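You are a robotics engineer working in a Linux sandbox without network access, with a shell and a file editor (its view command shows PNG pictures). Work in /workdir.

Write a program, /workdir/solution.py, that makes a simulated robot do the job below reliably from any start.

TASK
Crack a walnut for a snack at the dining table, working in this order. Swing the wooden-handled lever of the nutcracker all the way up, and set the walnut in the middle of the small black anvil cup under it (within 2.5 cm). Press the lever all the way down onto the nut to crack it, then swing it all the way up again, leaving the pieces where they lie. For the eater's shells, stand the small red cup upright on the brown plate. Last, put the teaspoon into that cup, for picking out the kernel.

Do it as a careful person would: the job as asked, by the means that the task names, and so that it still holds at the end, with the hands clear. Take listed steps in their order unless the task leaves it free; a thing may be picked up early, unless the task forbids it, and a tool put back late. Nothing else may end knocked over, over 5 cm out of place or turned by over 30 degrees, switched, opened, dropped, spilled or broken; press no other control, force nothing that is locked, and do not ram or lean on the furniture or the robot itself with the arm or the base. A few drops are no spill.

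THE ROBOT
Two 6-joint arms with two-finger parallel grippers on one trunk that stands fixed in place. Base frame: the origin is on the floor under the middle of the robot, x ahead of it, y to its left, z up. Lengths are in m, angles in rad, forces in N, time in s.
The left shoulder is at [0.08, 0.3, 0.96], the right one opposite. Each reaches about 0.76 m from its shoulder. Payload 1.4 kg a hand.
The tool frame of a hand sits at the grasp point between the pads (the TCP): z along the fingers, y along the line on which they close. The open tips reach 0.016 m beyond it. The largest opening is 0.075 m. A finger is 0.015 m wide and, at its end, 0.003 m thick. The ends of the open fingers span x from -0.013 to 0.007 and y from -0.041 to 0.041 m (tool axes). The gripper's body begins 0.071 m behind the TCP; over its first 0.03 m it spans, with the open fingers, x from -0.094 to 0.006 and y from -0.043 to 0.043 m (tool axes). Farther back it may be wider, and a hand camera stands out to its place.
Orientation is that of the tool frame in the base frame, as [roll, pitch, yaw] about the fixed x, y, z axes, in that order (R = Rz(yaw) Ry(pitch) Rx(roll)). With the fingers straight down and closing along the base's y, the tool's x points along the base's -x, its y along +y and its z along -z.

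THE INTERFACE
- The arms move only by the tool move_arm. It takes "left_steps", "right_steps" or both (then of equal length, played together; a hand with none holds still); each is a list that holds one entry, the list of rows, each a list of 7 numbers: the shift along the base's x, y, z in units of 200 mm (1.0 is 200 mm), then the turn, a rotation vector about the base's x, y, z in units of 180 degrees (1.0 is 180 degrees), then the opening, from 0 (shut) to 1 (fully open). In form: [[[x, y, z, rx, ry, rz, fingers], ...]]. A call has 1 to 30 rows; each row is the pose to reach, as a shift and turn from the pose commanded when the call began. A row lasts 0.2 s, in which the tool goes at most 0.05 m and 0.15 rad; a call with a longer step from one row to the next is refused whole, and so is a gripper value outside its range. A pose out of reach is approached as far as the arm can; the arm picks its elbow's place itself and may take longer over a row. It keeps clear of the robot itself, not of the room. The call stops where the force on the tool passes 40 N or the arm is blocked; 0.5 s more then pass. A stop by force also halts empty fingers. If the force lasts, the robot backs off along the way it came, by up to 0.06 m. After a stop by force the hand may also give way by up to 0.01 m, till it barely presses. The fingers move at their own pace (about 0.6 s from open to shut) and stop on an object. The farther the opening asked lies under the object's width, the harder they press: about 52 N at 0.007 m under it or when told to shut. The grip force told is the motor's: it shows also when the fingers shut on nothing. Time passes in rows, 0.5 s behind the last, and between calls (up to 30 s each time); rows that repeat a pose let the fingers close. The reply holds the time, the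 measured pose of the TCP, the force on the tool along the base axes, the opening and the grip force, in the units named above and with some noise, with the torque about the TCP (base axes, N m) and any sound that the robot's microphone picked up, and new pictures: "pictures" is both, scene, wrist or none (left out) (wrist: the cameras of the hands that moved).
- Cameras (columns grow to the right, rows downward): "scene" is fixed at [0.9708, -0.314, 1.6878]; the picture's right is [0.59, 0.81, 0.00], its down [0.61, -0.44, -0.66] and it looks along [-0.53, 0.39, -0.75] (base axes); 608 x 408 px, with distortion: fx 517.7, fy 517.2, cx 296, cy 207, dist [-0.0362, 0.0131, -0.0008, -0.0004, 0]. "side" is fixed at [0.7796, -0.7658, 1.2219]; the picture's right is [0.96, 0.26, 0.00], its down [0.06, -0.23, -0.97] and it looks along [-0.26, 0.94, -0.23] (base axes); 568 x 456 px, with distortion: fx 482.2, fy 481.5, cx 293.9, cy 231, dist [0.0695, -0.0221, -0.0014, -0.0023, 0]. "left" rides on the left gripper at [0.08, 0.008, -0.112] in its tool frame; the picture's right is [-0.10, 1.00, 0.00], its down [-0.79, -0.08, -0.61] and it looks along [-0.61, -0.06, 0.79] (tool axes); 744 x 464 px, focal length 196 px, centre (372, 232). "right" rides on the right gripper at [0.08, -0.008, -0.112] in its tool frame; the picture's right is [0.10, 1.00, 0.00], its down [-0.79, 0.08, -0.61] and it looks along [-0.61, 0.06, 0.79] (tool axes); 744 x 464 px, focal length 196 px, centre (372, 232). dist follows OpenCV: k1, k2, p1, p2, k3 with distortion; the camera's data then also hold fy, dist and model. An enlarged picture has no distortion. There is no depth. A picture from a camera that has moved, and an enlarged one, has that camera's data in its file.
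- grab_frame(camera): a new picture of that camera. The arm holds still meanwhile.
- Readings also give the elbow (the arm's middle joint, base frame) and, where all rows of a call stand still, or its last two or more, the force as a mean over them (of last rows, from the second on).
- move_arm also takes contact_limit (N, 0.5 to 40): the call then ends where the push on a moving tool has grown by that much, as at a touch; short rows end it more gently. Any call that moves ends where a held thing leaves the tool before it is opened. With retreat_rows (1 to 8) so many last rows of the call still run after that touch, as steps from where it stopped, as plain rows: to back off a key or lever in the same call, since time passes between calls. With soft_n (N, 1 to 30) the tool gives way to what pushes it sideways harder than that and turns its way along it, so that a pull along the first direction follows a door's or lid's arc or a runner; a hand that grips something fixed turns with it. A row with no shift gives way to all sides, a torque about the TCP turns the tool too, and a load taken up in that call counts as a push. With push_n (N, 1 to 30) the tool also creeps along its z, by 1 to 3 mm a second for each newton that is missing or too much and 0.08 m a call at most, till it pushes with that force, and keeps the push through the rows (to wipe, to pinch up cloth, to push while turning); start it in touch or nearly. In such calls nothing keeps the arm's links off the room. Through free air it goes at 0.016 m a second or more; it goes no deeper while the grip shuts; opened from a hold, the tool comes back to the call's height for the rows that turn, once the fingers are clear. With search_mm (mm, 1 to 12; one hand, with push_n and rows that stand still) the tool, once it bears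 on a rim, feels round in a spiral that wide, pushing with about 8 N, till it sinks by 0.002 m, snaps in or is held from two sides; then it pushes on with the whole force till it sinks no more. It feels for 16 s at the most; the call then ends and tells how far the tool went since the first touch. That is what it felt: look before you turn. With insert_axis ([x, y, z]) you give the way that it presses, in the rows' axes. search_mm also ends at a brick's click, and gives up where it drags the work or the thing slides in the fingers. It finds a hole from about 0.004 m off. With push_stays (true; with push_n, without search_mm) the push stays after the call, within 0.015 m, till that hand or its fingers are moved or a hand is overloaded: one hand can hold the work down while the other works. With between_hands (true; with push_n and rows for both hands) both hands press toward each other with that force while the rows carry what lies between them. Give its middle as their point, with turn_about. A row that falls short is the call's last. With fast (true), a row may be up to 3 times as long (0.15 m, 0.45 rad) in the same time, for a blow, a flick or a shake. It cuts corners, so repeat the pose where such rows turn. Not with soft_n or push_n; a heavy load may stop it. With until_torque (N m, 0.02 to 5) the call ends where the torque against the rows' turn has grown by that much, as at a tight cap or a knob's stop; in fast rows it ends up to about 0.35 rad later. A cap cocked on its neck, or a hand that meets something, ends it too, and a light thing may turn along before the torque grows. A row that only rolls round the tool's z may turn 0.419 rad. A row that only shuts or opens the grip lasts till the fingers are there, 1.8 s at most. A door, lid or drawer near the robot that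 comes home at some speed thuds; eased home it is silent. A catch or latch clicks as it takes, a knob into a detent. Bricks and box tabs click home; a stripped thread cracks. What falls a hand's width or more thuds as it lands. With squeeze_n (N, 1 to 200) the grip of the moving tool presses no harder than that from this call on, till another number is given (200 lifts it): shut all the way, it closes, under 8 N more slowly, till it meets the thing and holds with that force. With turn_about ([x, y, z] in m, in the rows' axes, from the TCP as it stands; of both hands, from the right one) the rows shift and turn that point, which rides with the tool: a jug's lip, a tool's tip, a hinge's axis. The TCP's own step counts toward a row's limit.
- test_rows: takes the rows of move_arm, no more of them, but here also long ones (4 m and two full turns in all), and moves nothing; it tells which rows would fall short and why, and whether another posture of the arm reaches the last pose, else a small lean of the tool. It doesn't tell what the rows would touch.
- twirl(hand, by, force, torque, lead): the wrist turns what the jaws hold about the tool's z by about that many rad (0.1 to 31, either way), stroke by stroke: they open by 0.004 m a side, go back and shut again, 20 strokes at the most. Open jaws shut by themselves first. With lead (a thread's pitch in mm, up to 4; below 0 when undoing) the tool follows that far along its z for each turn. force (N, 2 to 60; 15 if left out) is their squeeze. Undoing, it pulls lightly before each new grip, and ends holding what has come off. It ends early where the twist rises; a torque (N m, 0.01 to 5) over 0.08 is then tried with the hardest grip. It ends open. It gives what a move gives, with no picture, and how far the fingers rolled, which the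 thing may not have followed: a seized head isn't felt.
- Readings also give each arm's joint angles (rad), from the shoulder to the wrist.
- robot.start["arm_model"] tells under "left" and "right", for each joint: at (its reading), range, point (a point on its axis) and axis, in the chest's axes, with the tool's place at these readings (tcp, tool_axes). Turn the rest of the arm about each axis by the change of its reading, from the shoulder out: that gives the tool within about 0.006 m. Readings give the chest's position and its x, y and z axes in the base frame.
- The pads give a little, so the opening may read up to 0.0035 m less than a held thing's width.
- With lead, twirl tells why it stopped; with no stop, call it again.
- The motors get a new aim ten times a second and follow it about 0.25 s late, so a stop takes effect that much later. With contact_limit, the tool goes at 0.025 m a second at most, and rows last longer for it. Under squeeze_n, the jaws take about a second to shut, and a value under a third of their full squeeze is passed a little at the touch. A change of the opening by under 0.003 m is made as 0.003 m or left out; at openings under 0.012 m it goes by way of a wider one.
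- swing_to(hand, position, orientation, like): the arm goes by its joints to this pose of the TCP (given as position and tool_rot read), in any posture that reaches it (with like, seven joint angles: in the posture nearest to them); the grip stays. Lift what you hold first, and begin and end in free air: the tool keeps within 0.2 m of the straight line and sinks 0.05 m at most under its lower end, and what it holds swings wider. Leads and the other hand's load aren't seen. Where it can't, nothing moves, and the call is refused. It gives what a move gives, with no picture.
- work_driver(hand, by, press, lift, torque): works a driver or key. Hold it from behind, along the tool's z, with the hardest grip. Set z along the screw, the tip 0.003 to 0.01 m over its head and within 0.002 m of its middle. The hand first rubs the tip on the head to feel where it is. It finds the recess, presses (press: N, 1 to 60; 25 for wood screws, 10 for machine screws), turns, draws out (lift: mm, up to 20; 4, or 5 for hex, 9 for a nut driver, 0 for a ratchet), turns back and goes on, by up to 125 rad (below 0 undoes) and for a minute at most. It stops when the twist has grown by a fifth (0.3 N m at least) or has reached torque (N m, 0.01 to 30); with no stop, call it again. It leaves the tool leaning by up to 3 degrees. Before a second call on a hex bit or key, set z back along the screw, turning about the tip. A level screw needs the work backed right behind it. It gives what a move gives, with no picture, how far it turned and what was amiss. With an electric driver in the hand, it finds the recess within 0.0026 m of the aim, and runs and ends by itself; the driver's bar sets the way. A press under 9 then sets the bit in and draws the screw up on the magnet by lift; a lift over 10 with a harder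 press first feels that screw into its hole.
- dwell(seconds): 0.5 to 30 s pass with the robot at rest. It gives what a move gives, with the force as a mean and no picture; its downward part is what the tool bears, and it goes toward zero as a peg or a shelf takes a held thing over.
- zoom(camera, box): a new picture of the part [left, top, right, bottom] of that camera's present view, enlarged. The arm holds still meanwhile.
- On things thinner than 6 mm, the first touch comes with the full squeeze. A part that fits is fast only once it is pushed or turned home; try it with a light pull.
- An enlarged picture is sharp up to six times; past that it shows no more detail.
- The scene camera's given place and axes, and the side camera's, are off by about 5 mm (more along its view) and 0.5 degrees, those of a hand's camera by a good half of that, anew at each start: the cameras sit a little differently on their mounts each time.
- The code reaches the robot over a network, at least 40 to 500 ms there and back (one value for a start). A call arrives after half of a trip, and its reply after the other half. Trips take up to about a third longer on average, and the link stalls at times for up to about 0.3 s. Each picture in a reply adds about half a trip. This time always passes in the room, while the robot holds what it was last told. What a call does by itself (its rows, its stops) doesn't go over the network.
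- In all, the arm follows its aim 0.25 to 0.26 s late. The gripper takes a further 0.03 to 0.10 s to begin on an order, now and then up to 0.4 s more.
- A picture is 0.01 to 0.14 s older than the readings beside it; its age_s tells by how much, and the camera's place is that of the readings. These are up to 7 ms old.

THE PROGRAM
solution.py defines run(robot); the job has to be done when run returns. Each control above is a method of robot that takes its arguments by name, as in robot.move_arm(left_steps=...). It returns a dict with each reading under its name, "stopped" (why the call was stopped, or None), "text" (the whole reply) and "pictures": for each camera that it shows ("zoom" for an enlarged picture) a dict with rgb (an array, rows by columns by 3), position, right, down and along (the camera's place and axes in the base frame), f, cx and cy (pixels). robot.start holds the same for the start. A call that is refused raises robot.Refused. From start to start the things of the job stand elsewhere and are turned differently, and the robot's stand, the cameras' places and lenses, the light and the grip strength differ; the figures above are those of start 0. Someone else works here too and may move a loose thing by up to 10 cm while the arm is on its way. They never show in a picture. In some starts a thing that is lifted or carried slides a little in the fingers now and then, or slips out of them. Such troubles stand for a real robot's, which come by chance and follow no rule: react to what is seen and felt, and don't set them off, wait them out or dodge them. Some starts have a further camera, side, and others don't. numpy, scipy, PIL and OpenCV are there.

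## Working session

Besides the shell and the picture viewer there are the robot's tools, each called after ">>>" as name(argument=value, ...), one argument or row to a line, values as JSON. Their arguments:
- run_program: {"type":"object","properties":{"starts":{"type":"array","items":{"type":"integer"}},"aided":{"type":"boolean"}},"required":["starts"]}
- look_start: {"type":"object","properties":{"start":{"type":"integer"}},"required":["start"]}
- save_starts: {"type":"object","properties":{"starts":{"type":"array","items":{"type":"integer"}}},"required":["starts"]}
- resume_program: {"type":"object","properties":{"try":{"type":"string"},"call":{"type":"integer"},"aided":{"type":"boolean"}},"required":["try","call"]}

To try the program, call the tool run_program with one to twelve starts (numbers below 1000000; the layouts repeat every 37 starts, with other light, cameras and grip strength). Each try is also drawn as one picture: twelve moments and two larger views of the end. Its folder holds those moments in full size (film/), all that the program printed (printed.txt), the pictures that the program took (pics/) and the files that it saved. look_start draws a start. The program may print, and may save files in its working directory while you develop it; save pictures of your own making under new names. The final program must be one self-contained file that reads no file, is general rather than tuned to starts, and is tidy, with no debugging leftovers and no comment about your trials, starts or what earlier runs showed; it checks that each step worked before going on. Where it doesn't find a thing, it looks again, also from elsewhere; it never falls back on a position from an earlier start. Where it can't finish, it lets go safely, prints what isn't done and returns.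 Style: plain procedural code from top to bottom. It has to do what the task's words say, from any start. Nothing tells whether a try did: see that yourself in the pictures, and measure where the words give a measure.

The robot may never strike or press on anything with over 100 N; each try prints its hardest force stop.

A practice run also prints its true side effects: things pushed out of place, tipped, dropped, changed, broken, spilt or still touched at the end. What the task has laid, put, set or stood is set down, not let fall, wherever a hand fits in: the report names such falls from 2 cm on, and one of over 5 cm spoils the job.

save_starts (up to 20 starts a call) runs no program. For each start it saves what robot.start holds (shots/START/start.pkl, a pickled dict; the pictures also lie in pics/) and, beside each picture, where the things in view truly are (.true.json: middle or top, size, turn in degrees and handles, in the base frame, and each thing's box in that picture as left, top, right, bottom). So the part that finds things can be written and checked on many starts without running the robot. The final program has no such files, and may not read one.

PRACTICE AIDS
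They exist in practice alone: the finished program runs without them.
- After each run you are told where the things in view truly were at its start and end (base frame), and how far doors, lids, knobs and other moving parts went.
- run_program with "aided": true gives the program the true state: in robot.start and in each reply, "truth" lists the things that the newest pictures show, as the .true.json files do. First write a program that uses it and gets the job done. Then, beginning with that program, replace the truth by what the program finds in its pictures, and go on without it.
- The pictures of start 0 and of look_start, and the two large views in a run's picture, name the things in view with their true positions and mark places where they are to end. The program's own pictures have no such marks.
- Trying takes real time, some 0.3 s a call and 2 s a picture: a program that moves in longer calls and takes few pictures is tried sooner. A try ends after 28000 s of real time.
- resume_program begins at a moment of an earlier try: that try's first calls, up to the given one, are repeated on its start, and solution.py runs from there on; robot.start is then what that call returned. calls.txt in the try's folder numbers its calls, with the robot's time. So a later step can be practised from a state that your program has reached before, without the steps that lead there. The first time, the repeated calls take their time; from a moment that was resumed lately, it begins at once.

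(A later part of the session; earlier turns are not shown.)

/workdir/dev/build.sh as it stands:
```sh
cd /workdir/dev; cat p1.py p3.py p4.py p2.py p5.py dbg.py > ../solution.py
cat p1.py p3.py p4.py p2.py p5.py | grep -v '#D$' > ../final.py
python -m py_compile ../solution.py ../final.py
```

```bash
cd /workdir && sh dev/build.sh && wc final.py solution.py && sed -n 1,420p final.py
```

```text
  1229   7230  57696 final.py
  1331   7825  64375 solution.py
  2560  15055 122071 total
"""Crack a walnut, stand the red cup on the plate and put the teaspoon into it.

Every thing is modelled as a few convex solids. Their outlines, fitted to the
edges in a picture, tell where the things are and, in a hand's picture, how far
that hand truly is from its reading. The same solids serve to choose grips and
ways that touch nothing. Poses are 4 x 4 matrices in the base frame.
"""
import itertools
from collections import namedtuple
from contextlib import suppress
from copy import copy
from operator import itemgetter
from types import SimpleNamespace

import cv2
import numpy as np
from numpy.linalg import inv, norm
from scipy.spatial import ConvexHull
from scipy.spatial.transform import Rotation

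DEG = np.pi / 180
HANDS = ("left", "right")
TABLE_Z = 0.76
WORK_AREA = np.array([[0.25, -0.5], [0.85, 0.7]])
FULL_OPEN = 0.075
ROUNDS = 22  # of looking and then doing the next open step
STIFFNESS = (80, 80, 80, 80, 10, 10, 10)  # of the joints, N m per rad

# The nutcracker, from the middle of its board's underside.
PIVOT = (0, 0.095, 0.074)
ANVIL = (0, 0.047, 0.030)
HANDLE_RADIUS = 0.25  # from the pivot
LEVER_DOWN, LEVER_LEVEL, LEVER_UP = 10 * DEG, -4 * DEG, -75 * DEG
ROUND_HANDLE, ASTRIDE_HANDLE = 0.044, 0.016  # openings of the fingers
CRACKING_FORCE = 60

WALNUT_HEIGHT = 0.0145  # of its middle, when it lies
PLATE_FLOOR = 0.006
CUP_FLOOR, CUP_HEIGHT, CUP_WALL_RADIUS = 0.007, 0.045, 0.039
SPOON_TIP = (0.07, 0, 0.005)

# How far a thing may be from where it was seen: mm along, and degrees about, its own axes.
UNITS = np.repeat([0.001, DEG], 3)
SPREADS = {name: UNITS * spread for name, spread in {
    "nutcracker": (4, 4, 0, 0, 0, 4), "lever": (0, 0, 0, 2, 0, 0), "plate": (4, 4, 0, 0, 0, 0),
    "cup": (4, 4, 0, 0, 0, 0), "spoon": (4, 4, 0, 0, 0, 5), "walnut": (4, 4, 0, 0, 0, 30)}.items()}

Solid = namedtuple("Solid", "shade corners planes hollow")
first = itemgetter(0)


class Setback(Exception):
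    """Something did not go as planned."""


# ---------------------------------------------------------------- geometry

def shift(x=0.0, y=0.0, z=0.0):
    pose = np.eye(4)
    pose[:3, 3] = x, y, z
    return pose


def turn(x=0.0, y=0.0, z=0.0):
    """The turn by a rotation vector."""
    pose = np.eye(4)
    pose[:3, :3] = cv2.Rodrigues(np.array([x, y, z], float))[0]
    return pose


def carry(pose, points):
    """Points given in the frame of a pose, in the frame outside it."""
    return np.asarray(points) @ pose[:3, :3].T + pose[:3, 3]


def nudged(pose, change):
    """A pose shifted along, and turned on the spot about, the base's axes."""
    return shift(*pose[:3, 3] + change[:3]) @ turn(*change[3:]) @ shift(*-pose[:3, 3]) @ pose


def difference(start, end):
    """The change that nudges one pose into another."""
    rotation = Rotation.from_matrix(end[:3, :3] @ start[:3, :3].T)
    return np.append(end[:3, 3] - start[:3, 3], rotation.as_rotvec())


def raised(pose, height):
    return shift(z=height) @ pose


def backed_off(pose, distance):
    return pose @ shift(z=-distance)


def heading(pose):
    return np.arctan2(pose[1, 0], pose[0, 0])


def solid(shade, corners, hollow=False):
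    """A convex solid; a hollow one is open at the top."""
    planes = np.unique(ConvexHull(corners).equations.round(6), axis=0)
    return Solid(shade, np.asarray(corners), planes, hollow)


def lathe(profile, sides=28):
    """Corners of a body turned about z from (radius, height) pairs."""
    angles = np.arange(sides) * 2 * np.pi / sides
    return np.array([(r * np.cos(a), r * np.sin(a), z) for r, z in profile for a in angles])


def block(low, high, bevel=0.001):
    signs = np.array(list(itertools.product((-1, 1), repeat=3)))
    half = np.subtract(high, low) / 2
    return np.vstack([signs * (half - bevel * (1 - axis)) for axis in np.eye(3)]) + low + half


def bar(radius, start, end):
    """Corners of a round bar along -y."""
    return carry(turn(x=90 * DEG), lathe([(radius, start), (radius, end)], 14))


def hand_shape(opening):
    """The fingers and the gripper's body as its own camera sees them."""
    finger = np.array([
        (0.0065, 0, 0.0145), (0.0065, 0.002, 0.0145), (-0.009, 0, 0.013),
        (0.0065, 0.006, -0.018), (-0.067, 0, -0.064), (0.0065, 0, -0.07),
        (0.0065, 0.022, -0.057), (0.0065, 0.022, -0.07)]) + (0, opening / 2, 0)
    solids = [solid("grey", piece * (1, side, 1))
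              for side in (-1, 1) for piece in (finger[:6], finger[3:])]
    return solids + [solid(None, block((-0.094, -0.07, -0.11), (0.008, 0.07, -0.064))),
                     solid(None, block((-0.08, -0.04, -0.2), (-0.008, 0.04, -0.11)))]


BALL = lathe([(np.cos(a), np.sin(a)) for a in np.linspace(-1.35, 1.35, 9)], 16)
SHAPES = {
    "nutcracker": [
        solid("brown", block((-0.06, -0.125, 0), (0.06, 0.125, 0.02), 0.0025)),
        solid("lit brown", block((-0.0565, -0.1237, 0.019), (0.0587, 0.1237, 0.02), 0.0003)),
        solid("black", block((-0.015, 0.08, 0.02), (0.015, 0.11, 0.078))),
        solid("black", lathe([(0.022, -0.0098), (0.022, 0.003), (0.02, 0.005)]) + ANVIL)],
    "lever": [
        solid("black", bar(0.006, 0, 0.2)),
        solid("black", lathe([(0.014, -0.011), (0.014, -0.005)], 14) + (0, -0.048, 0)),
        solid("wood", bar(0.0113, 0.2, 0.279))],
    "plate": [solid("glaze", lathe([(0.056, 0), (0.0995, 0.021), (0.0995, 0.023)], 48), True)],
    "cup": [solid("red", lathe([(0.039, 0), (0.044, 0.022), (0.045, CUP_HEIGHT)]), True)],
    "walnut": [solid("shell", BALL * (0.019, 0.0158, 0.0155))],
    "spoon": [
        solid("steel", lathe([(0.6, 0.001), (1, 0.0062)], 20) * (0.0212, 0.014, 1) + (0.0485, 0, 0)),
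        solid("steel", [(x, side * y, z - depth) for side in (-1, 1) for depth in (0, 0.002)
                        for x, y, z in ((0.028, 0.002, 0.006), (-0.07, 0.0043, 0.003))])],
}


def corners_of(name, pose):
    return carry(pose, np.vstack([part.corners for part in SHAPES[name]]))


def lever_pose(nutcracker, angle):
    return nutcracker @ shift(*PIVOT) @ turn(x=angle)


def lever_angle(things):
    return np.arctan2(things["lever"][2, 1], things["lever"][2, 2])


def leaning_spoon(yaw, slope, roll):
    """The spoon's pose in the cup's frame when its tip is on the floor, at the wall."""
    return (turn(z=yaw) @ shift(0.028, 0, CUP_FLOOR + 0.002)
            @ turn(y=slope) @ turn(x=roll) @ inv(shift(*SPOON_TIP)))


def lying_at(things, name, spots):
    """Where a thing is when it lies at these x and y: on the table, the plate or the nutcracker."""
    points = np.column_stack([spots, np.full(len(spots), TABLE_Z + WALNUT_HEIGHT * (name == "walnut"))])
    if name in ("cup", "spoon", "walnut"):
        radius = norm(spots - things["plate"][:2, 3], axis=1)
        local = carry(inv(things["nutcracker"]), points)[:, :2]
        points[:, 2] += np.interp(radius, (0.057, 0.068, 0.1), (PLATE_FLOOR, 0.017, 0.024), right=0)
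        points[:, 2] += 0.02 * np.all(abs(local) < (0.06, 0.125), axis=1)
        points[:, 2] += 0.01 * (norm(local - ANVIL[:2], axis=1) < 0.02)
    return points


# ------------------------------------------------------ outlines in pictures

def make_view(picture):
    """A picture's camera, its Lab colours and their slopes."""
    lab = cv2.cvtColor(picture["rgb"].astype(np.float32) / 255, cv2.COLOR_RGB2Lab)
    pose = shift(*picture["position"])
    axes = np.column_stack([picture[axis] for axis in ("right", "down", "along")])
    pose[:3, :3] = Rotation.from_matrix(axes).as_matrix()
    return SimpleNamespace(pose=pose, f=picture["f"], size=np.array(lab.shape[1::-1]),
                           centre=np.array([picture["cx"], picture["cy"]]) - 0.5,
                           lab=lab, slopes=colour_slopes(lab, 0.8))


def colour_slopes(lab, blur):
    smooth = cv2.GaussianBlur(lab, (0, 0), blur)
    return cv2.Sobel(smooth, -1, 1, 0) * blur / 8, cv2.Sobel(smooth, -1, 0, 1) * blur / 8


def project(view, points):
    local = carry(inv(view.pose), points)
    return local[..., :2] / np.maximum(local[..., 2:], 1e-3) * view.f + view.centre


def pixels_per_metre(view, points):
    return view.f / np.maximum(carry(inv(view.pose), points)[..., 2], 0.02)


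def read_pixels(image, pixels):
    """The image at a table (rows by columns by 2) of places; zero outside it."""
    return cv2.remap(image, pixels.astype(np.float32), None, cv2.INTER_LINEAR)


def edge_strength(slope_x, slope_y, normals):
    """How much faster the colour changes along the normals than across them."""
    nx, ny = normals[..., :1], normals[..., 1:]
    along = norm(slope_x * nx + slope_y * ny, axis=-1)
    across = norm(slope_x * ny - slope_y * nx, axis=-1)
    return along, np.maximum(along - 1.5 * across, 0) / (along + 1.5)


def ray_entry(part, eye, points):
    """Where rays meet a solid, as shares of the way to the points; inf if they miss."""
    rate = (points - eye) @ part.planes[:, :3].T + 1e-12
    share = -(part.planes[:, :3] @ eye + part.planes[:, 3]) / rate
    inward = np.where(rate < 0, share, 0)
    enter, leave = inward.max(axis=1), np.where(rate > 0, share, np.inf).min(axis=1)
    through_opening = part.hollow & (part.planes[inward.argmax(axis=1), 2] > 0.99)
    return np.where(enter < leave, np.where(through_opening, leave, enter), np.inf)


def silhouette(view, corners):
    """Points along a convex solid's outline, and its outward normals in the picture."""
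    depth = carry(inv(view.pose), corners)[:, 2:] - 0.01
    ahead = depth[:, 0] > 0
    if not ahead.any():
        return np.zeros((0, 3)), np.zeros((0, 2))
    share = depth[ahead, None] / (depth[ahead, None] - depth[~ahead])
    cut = corners[ahead, None] * (1 - share) + corners[~ahead] * share
    corners = np.vstack([corners[ahead], cut.reshape(-1, 3)])
    pixels = project(view, corners)
    ring = cv2.convexHull(pixels.astype(np.float32), returnPoints=False)[:, 0]
    ring = np.append(ring, ring[0])
    run = np.append(0, np.cumsum(norm(np.diff(corners[ring], axis=0), axis=1)))
    step = max(0.002, 2 / pixels_per_metre(view, corners.mean(axis=0)))
    at = np.arange(step / 2, run[-1], step)
    points = np.column_stack([np.interp(at, run, axis) for axis in corners[ring].T])
    normals = np.diff(pixels[ring], axis=0)[np.searchsorted(run, at) - 1, ::-1] * (1, -1)
    return points, normals / norm(normals, axis=1, keepdims=True)


def outline(view, names, poses, shapes):
    """The points and normals of some things' outlines that show among the other things."""
    all_points, all_normals = [np.zeros((0, 3))], [np.zeros((0, 2))]
    for name, part in [(name, part) for name in names for part in shapes[name] if part.shade]:
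        points, normals = silhouette(view, carry(poses[name], part.corners))
        pixels = project(view, points)
        shown = np.all((pixels > 4) & (pixels < view.size - 5), axis=1)
        points, normals = points[shown], normals[shown]
        beside = points + normals @ view.pose[:3, :2].T * 2 / pixels_per_metre(view, points)[:, None]
        shown = np.ones(len(points), bool)
        for owner, pose in poses.items():
            eye, ends = carry(inv(pose), view.pose[:3, 3]), carry(inv(pose), beside)
            for other in shapes[owner]:
                if other is not part:
                    entry = ray_entry(other, eye, ends)
                    shown &= np.isinf(entry) if other.shade == part.shade else entry > 1 - 5 / view.f
        all_points.append(points[shown])
        all_normals.append(normals[shown])
    return np.vstack(all_points), np.vstack(all_normals)


def nearest_edges(view, points, normals, window):
    """For each outline point: pixels to the likeliest edge along its normal, and a weight."""
    steps = np.linspace(-1, 1, 33) * (window[:, None] + 1)
    pixels = project(view, points)[:, None] + steps[..., None] * normals[:, None]
    slopes = [read_pixels(slope, pixels) for slope in view.slopes]
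    along, clarity = edge_strength(*slopes, normals[:, None])
    peak = (along >= np.roll(along, 1, axis=1)) & (along > np.roll(along, -1, axis=1))
    peak[:, [0, -1]] = False
    merit = peak * clarity * along ** 0.3 * np.exp(-0.6 * (steps / window[:, None]) ** 2)
    best = np.arange(len(points)), merit.argmax(axis=1)
    return steps[best], np.clip(4 * clarity[best] - 0.6, 0, 1) * peak[best]


def fit(view, poses, spreads, windows=(5, 3, 2), shapes=SHAPES, riders=()):
    """Moves things, each within its spread along and about its own axes, onto their edges.

    With riders, the first of them carries the camera and the others with it.
    Changes poses and view in place. Gives, for each thing, the share of its
    shown outline that lies on an edge, and the number of points shown.
    """
    names = list(spreads)
    spread = np.concatenate([spreads[name] for name in names]) + 1e-7
    moved = np.zeros(len(spread))
    for window in windows:
        rows, support = [], {}
        for name in poses:
            points, normals = outline(view, [name], poses, shapes)
            support[name] = 0.0, 0
            if name in riders[:1] or not len(points):
                continue
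            scale = pixels_per_metre(view, points)
            unit = np.maximum(1, 0.0008 * scale)
            gap, weight = nearest_edges(view, points, normals, window * unit)
            support[name] = np.mean(weight * (abs(gap) < 1.3 * unit)), len(points)
            off_axis = np.sum(normals * (project(view, points) - view.centre), axis=1) / view.f
            push = np.column_stack([normals, -off_axis]) @ view.pose[:3, :3].T * (scale / unit)[:, None]
            slope = np.zeros((len(points), len(names), 6))
            for index, mover in enumerate(names):
                sign = (mover == name) - (mover in riders[:1] and name not in riders)
                local = sign * push @ poses[mover][:3, :3]
                slope[:, index] = np.hstack([local, np.cross(carry(inv(poses[mover]), points), local)])
            rows.append((slope.reshape(len(points), -1), gap / unit, weight))
        if not rows:
            break
        slope, gap, weight = (np.concatenate(column) for column in zip(*rows))
        step = np.zeros(len(spread))
        for tolerance in np.geomspace(window, 1, 6):
            trusted = slope.T * weight / (1 + ((slope @ step - gap) / tolerance) ** 2) ** 2 / 4
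            step = np.linalg.solve(trusted @ slope + np.diag(spread ** -2),
                                   trusted @ gap - moved / spread ** 2)
        moved += step
        for name, change in zip(names, step.reshape(-1, 6)):
            motion = poses[name] @ shift(*change[:3]) @ turn(*change[3:]) @ inv(poses[name])
            move_along(view, poses, motion, riders if name in riders[:1] else [name], name in riders[:1])
    return support


def move_along(view, poses, motion, names, with_camera):
    for name in names:
        poses[name] = motion @ poses[name]
    if with_camera:
        view.pose = motion @ view.pose


def edge_maps(view, reach):
    """For twelve directions, how clear an edge lies within reach of each pixel."""
    slopes = colour_slopes(view.lab, max(0.8, reach / 3))
    spot = cv2.getStructuringElement(cv2.MORPH_ELLIPSE, (2 * int(reach + 0.6) + 1,) * 2)
    edges = np.array([cv2.dilate(edge_strength(*slopes, np.float32([np.cos(a), np.sin(a)]))[1], spot)
                      for a in np.arange(12) * 15 * DEG])
    edges[:, [0, -1]] = edges[:, :, [0, -1]] = 0
    return edges


def edge_scores(view, edges, points, normals, motions):
    """How well an outline lies on edges after each of many motions."""
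    few = np.linspace(0, len(points) - 1, 64).astype(int)
    lanes = np.round(np.arctan2(normals[few, 1], normals[few, 0]) / (15 * DEG)).astype(int) % 12
    pixels = project(view, points[few] @ motions[:, :3, :3].transpose(0, 2, 1) + motions[:, None, :3, 3])
    pixels = np.clip(pixels + 0.5, 0, view.size - 1).astype(int)
    return edges[lanes, pixels[..., 1], pixels[..., 0]].mean(axis=1)


def align(view, poses, mover, spread, watched, shapes=SHAPES, riders=()):
    """Fits one thing that may be far off, from the guesses that best suit the watched outlines."""
    with_camera = mover in riders[:1]
    points, normals = outline(view, watched, poses, shapes)
    if not len(points):
        return
    draws = np.random.default_rng(0).normal(size=(15000, 6)) * np.sign(spread)
    draws[0] = 0
    motions = np.tile(np.eye(4), (len(draws), 1, 1))
    motions[:, :3, 3] = (draws * spread)[:, :3]
    motions[:, :3, :3] = Rotation.from_rotvec((draws * spread)[:, 3:]).as_matrix()
    motions = poses[mover] @ motions @ inv(poses[mover])
    scores = edge_scores(view, edge_maps(view, 3), points, normals, motions)
    trials = []
    for index in [0, *np.argsort(-scores)[:6]]:
        trial_view, trial = copy(view), dict(poses)
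        motion = inv(motions[index]) if with_camera else motions[index]
        move_along(trial_view, trial, motion, riders if with_camera else [mover], with_camera)
        support = fit(trial_view, trial, {mover: spread}, (7, 4, 3, 2), shapes, riders)
        shares, counts = np.transpose([support[name] for name in watched])
        strayed = norm(difference(np.eye(4), inv(poses[mover]) @ trial[mover]) / np.maximum(spread, UNITS))
        merit = shares @ counts / max(counts.sum(), 0.8 * len(points)) - 0.012 * strayed
        trials.append((merit, trial_view.pose, trial))
    _, view.pose, best = max(trials, key=first)
    poses.update(best)


# ------------------------------------------------------------------ the arms

def tool_turn(yaw, tilt, lean=0.0):
    """Fingers down and headed at yaw, tilted ahead about the closing line, leaning left."""
    return turn(z=yaw) @ turn(x=lean) @ turn(y=np.pi - tilt)


def read_pose(job, hand):
    pose = shift(*job.reading[hand.name + "_position"])
    pose[:3, :3] = Rotation.from_euler("xyz", job.reading[hand.name + "_tool_rot"]).as_matrix()
    return pose


def true_pose(job, hand):
    return nudged(read_pose(job, hand), hand.error)


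def width(job, hand):
    return job.reading[hand.name + "_gripper_width"]


def posture(hand, pose):
    """Azimuth, pitch, swivel and roll for a tool pose, and the angle to spare in the joints."""
    wrist = carry(pose, (-0.044, 0, -0.166)) - (0.06, 0.3 * hand.side, 0.96)
    azimuth = np.arctan2(wrist[1], wrist[0])
    local = turn(z=-azimuth) @ pose
    pitch, swivel = np.arctan2(local[0, 2], -local[2, 2]), np.arcsin(local[1, 2])
    roll = np.arctan2(-local[1, 0], local[1, 1])
    out = norm(wrist[:2]) - 0.02 - 0.074 * np.sin(pitch)
    up = wrist[2] + 0.074 * np.cos(pitch)
    stretch = np.hypot(out, up) / 0.516
    forearm = np.arctan2(out, up) + np.arccos(min(stretch, 1))
    spare = min(6 * (0.985 - stretch), stretch - 0.25, 1.5 - abs(2.9 - pitch - forearm),
                1.3 - abs(swivel), 2.0 - abs(roll))
    return np.array([azimuth, pitch, swivel, roll]), spare
```

```bash
cd /workdir && sed -n 420,830p final.py
```

```text
    return np.array([azimuth, pitch, swivel, roll]), spare


def joints_spare(hand, poses):
    return min(posture(hand, nudged(pose, -hand.error))[1] for pose in poses)


def line(hand, start, end, step):
    """Poses along a straight line, turning the way that the wrist's joints can."""
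    before, after = posture(hand, start)[0], posture(hand, end)[0]
    way = end[:3, 3] - start[:3, 3]
    count = 1 + int(max(norm(way) / step, abs(after - before).sum() / 0.14))
    poses = []
    for share in np.linspace(0, 1, count + 1)[1:]:
        azimuth, pitch, swivel, roll = before + share * (after - before)
        poses.append(shift(*start[:3, 3] + share * way) @ turn(z=azimuth) @ turn(y=-pitch)
                     @ turn(x=swivel) @ turn(z=roll) @ turn(y=np.pi))
    return poses


def aim_where_it_is(job, hand):
    """Makes the commanded pose known again after a call that did not run as told."""
    hand.aim = read_pose(job, hand)
    job.reading = job.robot.swing_to(hand=hand.name, like=job.reading[hand.name + "_joint angles"],
                                     position=job.reading[hand.name + "_position"],
                                     orientation=job.reading[hand.name + "_tool_rot"])


def send(job, hand, aims, **options):
    """Commands poses, as the arm reads them, one a row."""
    for index in range(0, len(aims), 30):
        part = aims[index:index + 30]
        rows = [[*(difference(hand.aim, aim) / np.repeat([0.2, np.pi], 3)).tolist(),
                 float(min(hand.opening / FULL_OPEN, 1))] for aim in part]
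        job.reading = job.robot.move_arm(**{hand.name + "_steps": [rows]}, **options)
        hand.aim, stopped = part[-1], job.reading["stopped"] or ""
        if hand.held and ("left the tool" in stopped or width(job, hand) < HANDLING[hand.held].thinnest):
            stopped, hand.held = "the %s slipped out" % hand.held, None
        if job.reading["stopped"] or "out of reach" in job.reading["text"]:
            with suppress(job.robot.Refused):
                aim_where_it_is(job, hand)
        if stopped:
            raise Setback(stopped)


def move(job, hand, stations, step=0.01):
    """Takes the hand through true poses on straight lines."""
    aims = [hand.aim]
    for station in stations:
        aims += line(hand, aims[-1], nudged(station, -hand.error), step)
    send(job, hand, aims[1:])


def settle(job, hand, goal, tolerance=0.0015):
    """Moves to a pose close by and makes up for friction, but does not lean on what it touches."""
    move(job, hand, [goal])
    for gain in (0.9, 1, 1.3, 1.5, 1.5, 0):
        missing = difference(true_pose(job, hand), goal)
        force = job.reading[hand.name + "_wrist_force"]
        if force[2] > 6.5 or -missing[:3] @ force > 10 * norm(missing[:3]):
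            move(job, hand, [true_pose(job, hand)])
            break
        if not gain or not tolerance < norm(missing[:3]) < 0.025 or norm(missing[3:]) > 0.09:
            break
        send(job, hand, [nudged(hand.aim, gain * missing)] * 2)
    if norm(missing[:3]) > 0.012:
        raise Setback("the %s hand met something on its way" % hand.name)


def set_fingers(job, hand, opening, squeeze=200):
    hand.opening = opening
    try:
        send(job, hand, [hand.aim] * 3, squeeze_n=squeeze)
    except Setback:  # a thing that shifts between the fingers stops the call
        send(job, hand, [hand.aim] * 3, squeeze_n=squeeze)


def press_down(job, hand, force, step=0.008, fast=False):
    """Aims each soft joint so far beyond its place that the hand pushes straight down, till any stop."""
    model, pose = job.robot.start["arm_model"][hand.name], read_pose(job, hand)
    actual = aimed = shift(*job.reading["chest position"])
    for angle, at, point, axis, stiffness in zip(job.reading[hand.name + "_joint angles"], model["at"],
                                                 np.array(model["point"]), np.array(model["axis"]), STIFFNESS):
        torque = np.cross(pose[:3, 3] - carry(actual, point), (0, 0, -force)) @ actual[:3, :3] @ axis
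        actual = actual @ shift(*point) @ turn(*axis * (angle - at)) @ shift(*-point)
        aimed = aimed @ shift(*point) @ turn(*axis * (angle - at + torque / stiffness)) @ shift(*-point)
    aims = line(hand, hand.aim, aimed @ inv(actual) @ pose, step)
    with suppress(Setback):
        send(job, hand, (aims[2::3] if fast else aims) + aims[-1:] * 2, fast=fast)


# ------------------------------------------------------------ free ways

def hand_balls(opening):
    """Balls (x, y, z, radius) in the tool's frame that cover the hand, its camera and wrist."""
    ribs = np.array([
        (0.005, 0.0015, 0.014, 0.002), (0.003, 0.003, -0.018, 0.003), (-0.004, 0.011, -0.061, 0.011),
        (-0.04, 0.009, -0.063, 0.009), (-0.085, 0.009, -0.066, 0.011), (-0.056, 0.005, -0.047, 0.006),
        (-0.03, 0.003, -0.018, 0.003), (-0.009, 0.0015, 0.013, 0.002), (-0.012, 0.004, -0.024, 0.004),
        (-0.03, 0.009, -0.056, 0.009)]) + (0, opening / 2, 0, 0)
    finger = np.linspace(ribs[:-1], ribs[1:], 3, endpoint=False).reshape(-1, 4)
    body = [(x, y, -0.082, 0.012)
            for x in (-0.076, -0.052, -0.028, -0.004) for y in (-0.034, -0.011, 0.011, 0.034)]
    behind = [(-0.044, 0, -0.12, 0.035), (-0.044, 0, -0.175, 0.06), (-0.044, 0, -0.24, 0.055),
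              (0.086, 0, -0.12, 0.018), (0.045, 0, -0.125, 0.012)]
    return np.vstack([finger, finger * (1, -1, 1, 1), body, behind])


def held_balls(name, grip):
    """Points all over a thing that sits in the tool at grip, as balls without size."""
    points = np.vstack([share * part.corners[::3] + (1 - share) * part.corners.mean(axis=0)
                        for part in SHAPES[name] for share in (0.1, 0.4, 0.7, 1)])
    return np.column_stack([carry(grip, points), np.zeros(len(points))])


def clearance(things, poses, balls, skip=(), margins=0.0):
    """The least gap, less each pose's margin, between balls riding on poses and the table or a thing."""
    centres = np.vstack([carry(pose, balls[:, :3]) for pose in poses])
    radii = np.add.outer(np.broadcast_to(margins, len(poses)), balls[:, 3]).ravel()
    least = 0.05 if "table" in skip else min(0.05, np.min(centres[:, 2] - radii) - TABLE_Z)
    for name, pose in things.items():
        if name in skip:
            continue
        local = carry(inv(pose), centres)
        for part in SHAPES[name]:
            to_box = norm(local - local.clip(part.corners.min(axis=0), part.corners.max(axis=0)), axis=1)
            near = to_box - radii < least
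            if near.any():
                to_planes = (local[near] @ part.planes[:, :3].T + part.planes[:, 3]).max(axis=1)
                least = min(least, np.min(np.maximum(to_planes, to_box[near]) - radii[near]))
    return least


def ways_between(hand, start, goal):
    """Lists of stations to a goal: the straight way, then ways ever farther back and higher up."""
    yield [goal]
    direct = [start, *line(hand, start, goal, 0.02)]
    pairs = itertools.product(*[
        [(back + rise, end[:3, 3] + (-min(back, end[0, 3] - 0.2), 0, rise))
         for back in (0, 0.06, 0.12, 0.2) for rise in (0, 0.012, 0.025, 0.05, 0.09, 0.15)] for end in (start, goal)])
    ranked = [(cost + more + 2 * max(here[2], there[2]), here, there) for (cost, here), (more, there) in pairs]
    for _, *positions in sorted(ranked, key=first):
        for turned in (0, len(direct) // 3):
            yield [shift(*position - pose[:3, 3]) @ pose
                   for position, pose in zip(positions, (direct[turned], direct[-1 - turned]))] + [goal]


def free_way(job, hand, goal):
    """Stations and poses of the lowest, shortest way to a goal that keeps clear, and more so between its ends."""
    start, things = true_pose(job, hand), job.things
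    bodies = [(hand_balls(max(hand.opening, width(job, hand))), 0.035)]
    if hand.held:
        bodies.append((held_balls(hand.held, hand.grip), 0.027))
    end_gaps = [[clearance(things, [end], balls) for end in (start, goal)] for balls, _ in bodies]
    best = -np.inf, None, None
    for way in ways_between(hand, start, goal):
        poses = sum((line(hand, a, b, 0.012) for a, b in zip([start] + way, way)), [])
        if joints_spare(hand, poses) < min(0, joints_spare(hand, [start, goal])) - 0.05:
            continue
        growth = 0.2 * norm(np.array(poses)[:, None, :3, 3] - [start[:3, 3], goal[:3, 3]], axis=2)
        spare = min(clearance(things, poses, balls, margins=(gaps + growth).min(axis=1).clip(max=enough))
                    for (balls, enough), gaps in zip(bodies, end_gaps))
        if spare > best[0] + 0.002:
            best = spare, way, poses
        if best[0] > -0.003:
            break
    if best[0] < -0.02:
        raise Setback("the %s hand has no free way" % hand.name)
    return best[1:]


def travel(job, hand, goal):
    """Goes to a pose by a free way; with a load in short legs, looking at it after each."""
    way, poses = free_way(job, hand, goal)
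    for _ in range(6):
        if hand.held and len(poses) > 12:
            move(job, hand, poses[:9], 0.013)
            look(job, hand)
            way, poses = free_way(job, hand, goal)
    move(job, hand, way, 0.012 if hand.held else 0.028)


def park(job):
    """Takes the hands out of the view; a loaded one to where it could put its load down."""
    for hand in job.hands:
        goal = shift(0.2, 0.4 * hand.side, 0.97) @ tool_turn(35 * DEG * hand.side, 0)
        if hand.held:
            goal = raised(hand.spot @ inv(hand.grip), 0.03)
        if norm(difference(true_pose(job, hand), goal)[:3]) > 0.03:
            travel(job, hand, goal)


# ------------------------------------------------------- looking from a hand

def hand_view(job, hand, picture):
    """The view of a hand's camera, placed where that camera is believed to be."""
    view = make_view(picture)
    view.pose = true_pose(job, hand) @ hand.mount_error @ inv(read_pose(job, hand)) @ view.pose
    return view


def measure_mount(job, hand):
    """Finds how the camera sits on the hand from the outline of the open fingers."""
    picture = job.robot.zoom(camera=hand.name, box=[222, 170, 522, 357])["pictures"]["zoom"]
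    pose = true_pose(job, hand)
    poses = {"hand": pose}
    support = fit(hand_view(job, hand, picture), poses, {"hand": [0.004] * 3 + [0] * 3},
                  (8, 6, 4, 2, 2), {"hand": hand_shape(width(job, hand))})
    if support["hand"][0] > 0.5:
        hand.mount_error = inv(poses["hand"]) @ pose @ hand.mount_error
        hand.mount_known = True


def look(job, hand, target=None):
    """Measures the hand's true pose, its load and the things round it in a picture from that hand."""
    if not hand.mount_known and width(job, hand) > 0.07:
        measure_mount(job, hand)
    view = hand_view(job, hand, job.robot.grab_frame(camera=hand.name)["pictures"][hand.name])
    poses = dict(job.things)
    spreads = {name: SPREADS[name] for name in poses if name != "nutcracker"}
    spreads["hand"] = np.repeat([0.006, 1.5 * DEG] if hand.error.any() else [0.013, 3 * DEG], 3)
    poses["hand"] = true_pose(job, hand)
    shapes = {**SHAPES, "hand": hand_shape(width(job, hand))}
    riders = ["hand"]
    if hand.held:
        riders.append("load")
        poses["load"] = shift(*poses["hand"][:3, 3] - view.pose[:3, 3]) @ view.pose
        seat = inv(poses["load"]) @ poses["hand"] @ hand.grip
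        shapes["load"] = [solid(part.shade, carry(seat, part.corners)) for part in SHAPES[hand.held]]
        spreads["load"] = HANDLING[hand.held].play * UNITS
        align(view, poses, "load", spreads["load"], ["load"], shapes, riders)
    marks = [name for name in job.things if name != target or name == "nutcracker"]
    if len(outline(view, marks, poses, shapes)[0]) < 100:
        marks = list(job.things)
    align(view, poses, "hand", spreads["hand"], marks, shapes, riders)
    if target in spreads:
        align(view, poses, target, 2 * spreads[target], [target], shapes, riders)
    support = fit(view, poses, spreads, (5, 3, 2, 2), shapes, riders)
    error = difference(read_pose(job, hand), poses["hand"])
    seen = [name for name, (share, count) in support.items() if share > 0.42 and count > 12]
    if target and target not in seen:
        job.missed = target
        raise Setback("the %s is not where it was seen before" % target)
    if target or sum(support[name][1] for name in seen if name not in riders) > 100:
        hand.error = error
        job.things.update({name: poses[name] for name in seen if name not in riders})
    if "load" in seen:
        hand.grip = inv(poses["hand"]) @ poses["load"] @ seat
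    return view


# ------------------------------------------------- choosing grips and places

YAWS = np.arange(0, 360, 15) * DEG

# opening, approach: how wide and how high the fingers stand before they go down;
# bear_down: how hard the fingertips rest on the table; play: as SPREADS, in the fingers, along the
# camera's axes; base: what the thing goes on; hover, stand_off: how high over its place and
# how far back the hand looks from; release: how far the fingers open to let go.
HANDLING = {
    "walnut": SimpleNamespace(
        opening=0.056, approach=0.042, bear_down=0, squeeze=18, thinnest=0.022, thickest=0.042,
        play=(0, 2, 0, 0, 0, 0), base="nutcracker", hover=0.02, stand_off=0.03, release=0.014),
    "cup": SimpleNamespace(
        opening=0.034, approach=0.045, bear_down=0, squeeze=42, thinnest=0.0015, thickest=0.016,
        play=(4, 10, 6, 8, 5, 6), base="plate", hover=0.028, stand_off=0.008, release=0.02),
    "spoon": SimpleNamespace(
        opening=0.028, approach=0.025, bear_down=4.5, squeeze=30, thinnest=0.001, thickest=0.012,
        play=(0.5, 4, 2, 6, 0, 0), base="cup", hover=0.04, stand_off=0.012, release=0.016),
}


def grips_on(name):
    """(cost, tool pose in the thing's frame) for the ways to take a thing."""
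    if name == "walnut":
        return [(0.4 * np.sin(yaw) ** 2 + abs(tilt - 25) / 300,
                 tool_turn(yaw, tilt * DEG) @ shift(0.003, 0, -0.006))
                for yaw in YAWS for tilt in (-5, 10, 25, 40)]
    if name == "cup":
        return [(abs(tilt - 25) / 150,
                 turn(z=yaw) @ shift(0, side * CUP_WALL_RADIUS, CUP_HEIGHT - 0.013)
                 @ tool_turn(0, tilt * DEG) @ shift(0.005, 0, -0.002))
                for yaw in YAWS for side in (-1, 1) for tilt in range(20, 60, 6)]
    return [(abs(tilt - 10) / 150,
             shift(0.004, 0, 0.007 * abs(np.sin(tilt * DEG)))
             @ tool_turn(yaw, tilt * DEG) @ shift(0.002, 0, -0.016))
            for yaw in (0, np.pi) for tilt in range(-20, 40, 10)]


def places_for(name, grip):
    """(cost, the thing's pose in the frame of what it goes on) for the ways to leave it."""
    if name == "walnut":
        places = [shift(*ANVIL) @ shift(0, 0.001, WALNUT_HEIGHT + 0.001) @ tool_turn(yaw, tilt * DEG)
                  @ shift(*-grip[:3, 3]) @ grip for yaw in YAWS for tilt in (44, 50, 56)]
        return [(abs(place[2, 0]) / 3, place) for place in places]
    if name == "cup":
        return [(10 * back, shift(-back, 0, PLATE_FLOOR) @ turn(z=yaw))
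                for yaw in YAWS for back in (0, 0.008)]
    return [((slope - 30) / 50 + abs(roll) / 150, leaning_spoon(yaw, slope * DEG, roll * DEG))
            for yaw in YAWS for slope in (33, 39, 45) for roll in range(-45, 60, 15)]


def risk(job, hand, name, pose, opening, rise, base=None):
    """The cost of a tool pose, and of the way up from it, for being near a limit or a thing."""
    poses = [pose, raised(pose, rise / 2), raised(pose, rise)]
    (_, _, swivel, roll), spare = posture(hand, nudged(pose, -hand.error))
    if spare < 0 or joints_spare(hand, poses[2:]) < 0:
        return np.inf
    balls = hand_balls(opening)
    tips, wrist = balls[:, 2] > -0.025, balls[:, 2] < -0.09
    gaps = np.array([clearance(job.things, poses, balls[tips], [name, "table", base]) + 0.008,
                     clearance(job.things, poses, balls[~tips & ~wrist], [name, "lever"]) + 0.004,
                     clearance(job.things, poses, balls[wrist], [name]) * 0.7,
                     clearance({"lever": job.things["lever"]}, poses, balls, ["table"])])
    if gaps.min() < 0.004:
        return np.inf
    return 1.5 * max(0, 0.25 - spare) + 0.05 * (swivel ** 2 + roll ** 2) + 50 * np.sum((0.018 - gaps).clip(0))


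def place_risk(job, hand, name, grip, place):
    handling = HANDLING[name]
    pose = job.things[handling.base] @ place @ inv(grip)
    return risk(job, hand, name, pose, handling.thickest + 0.006, handling.hover, handling.base)


def choose_place(job, hand, name, grip, bound=np.inf):
    """The least cost under a bound, and that place, for a thing that sits in the tool at grip."""
    chosen = None
    for cost, place in sorted(places_for(name, grip), key=first):
        if cost < bound:
            cost += place_risk(job, hand, name, grip, place)
        if cost < bound:
            bound, chosen = cost, place
    return bound, chosen


def possible_grips(job, name, hands):
    """(cost, hand, tool pose in the thing's frame) for the grips that it allows where it lies."""
    options = [(cost + risk(job, hand, name, job.things[name] @ tool, HANDLING[name].opening, 0.07), hand, tool)
               for hand in hands for cost, tool in grips_on(name)]
    return sorted([option for option in options if option[0] < np.inf], key=first)


def direct_grip(job, name, hands):
    """The least cost, and the hand and tool pose, of taking a thing and leaving it at its place."""
    best = np.inf, None, None
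    for cost, hand, tool in possible_grips(job, name, hands):
        if cost < best[0]:
            more, place = choose_place(job, hand, name, inv(tool), best[0] - cost)
            if place is not None:
                best = cost + more, hand, tool
    return best


def free_spots(job, name):
    """Poses for a thing on the table between where things first lay, the nearest to it first."""
    pose = job.things[name]
    points = [a + share * (b - a) for a, b in itertools.permutations(job.first_seen.values(), 2) for share in (0.1, 0.36)]
    for point in sorted(points, key=lambda point: norm(point - pose[:2, 3])):
        for yaw in heading(pose) + np.array([0, 40, -40, 80, -80]) * DEG:
            spot = shift(*point, TABLE_Z + WALNUT_HEIGHT * (name == "walnut")) @ turn(z=yaw)
            if clearance(job.things, [spot], held_balls(name, shift(z=0.005)), [name, "table"]) > 0.025:
                yield spot


def choose_grip(job, name, hands):
    """The hand and tool pose to take a thing with, and where that hand can put it down again.

    That is where it lies now or, if no grip there gets it to its place, a spot that allows one.
    """
    cost, hand, tool = direct_grip(job, name, hands)
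    if cost < np.inf:
        return hand, tool, job.things[name]
    options, later = possible_grips(job, name, hands), copy(job)
    for spot in free_spots(job, name):
        later.things = {**job.things, name: spot}
        reaching = [(hand, tool, spot) for _, hand, tool in options[:12]
                    if risk(job, hand, name, spot @ tool, HANDLING[name].opening, 0.04) < 0.6]
        if reaching and direct_grip(later, name, job.hands)[0] < 0.75:
            return reaching[0]
    raise Setback("no hand can take the %s to its place" % name)


def on_handle(job, hold, angle):
    """The hand's pose round the handle; it rolls about the handle as the lever rises."""
    share = np.clip((angle - LEVER_LEVEL) / (LEVER_UP - LEVER_LEVEL), 0, 1)
    tilt, lean = hold[0] + (hold[1] - hold[0]) * share * (2 - share)
    return (lever_pose(job.things["nutcracker"], angle) @ shift(y=-HANDLE_RADIUS)
            @ tool_turn(-90 * DEG, tilt, lean) @ shift(z=0.002))


def choose_lever_hold(job, best_lean, highest):
    """The hand, with its tilt and lean at either stop, that best leads the lever up to an angle."""
    balls = hand_balls(ROUND_HANDLE)
    options = []
    for hand, *changes in itertools.product(
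            job.hands, (-15, 0, 15), (-7, 0, 7, 14, 21), (-15, 0, 15, 30), (0, 15, 30)):
        hold = np.add(changes, (0, best_lean, 0, 90)).reshape(2, 2) * DEG
        poses = [on_handle(job, hold, angle) for angle in np.linspace(LEVER_DOWN, highest - 6 * DEG, 7)]
        poses += [backed_off(poses[0], 0.07), backed_off(poses[-1], 0.07)]
        spare = joints_spare(hand, poses)
        if spare > 0:
            gap = clearance(job.things, poses, balls, skip=["lever", "table"])
            options.append((2 * min(spare, 0.2) + 40 * min(gap, 0.01) - np.abs(changes).sum() / 150, hand, hold))
    if not options:
        raise Setback("the lever is out of reach")
    return max(options, key=first)[1:3]


# ------------------------------------------------------------- finding things
```

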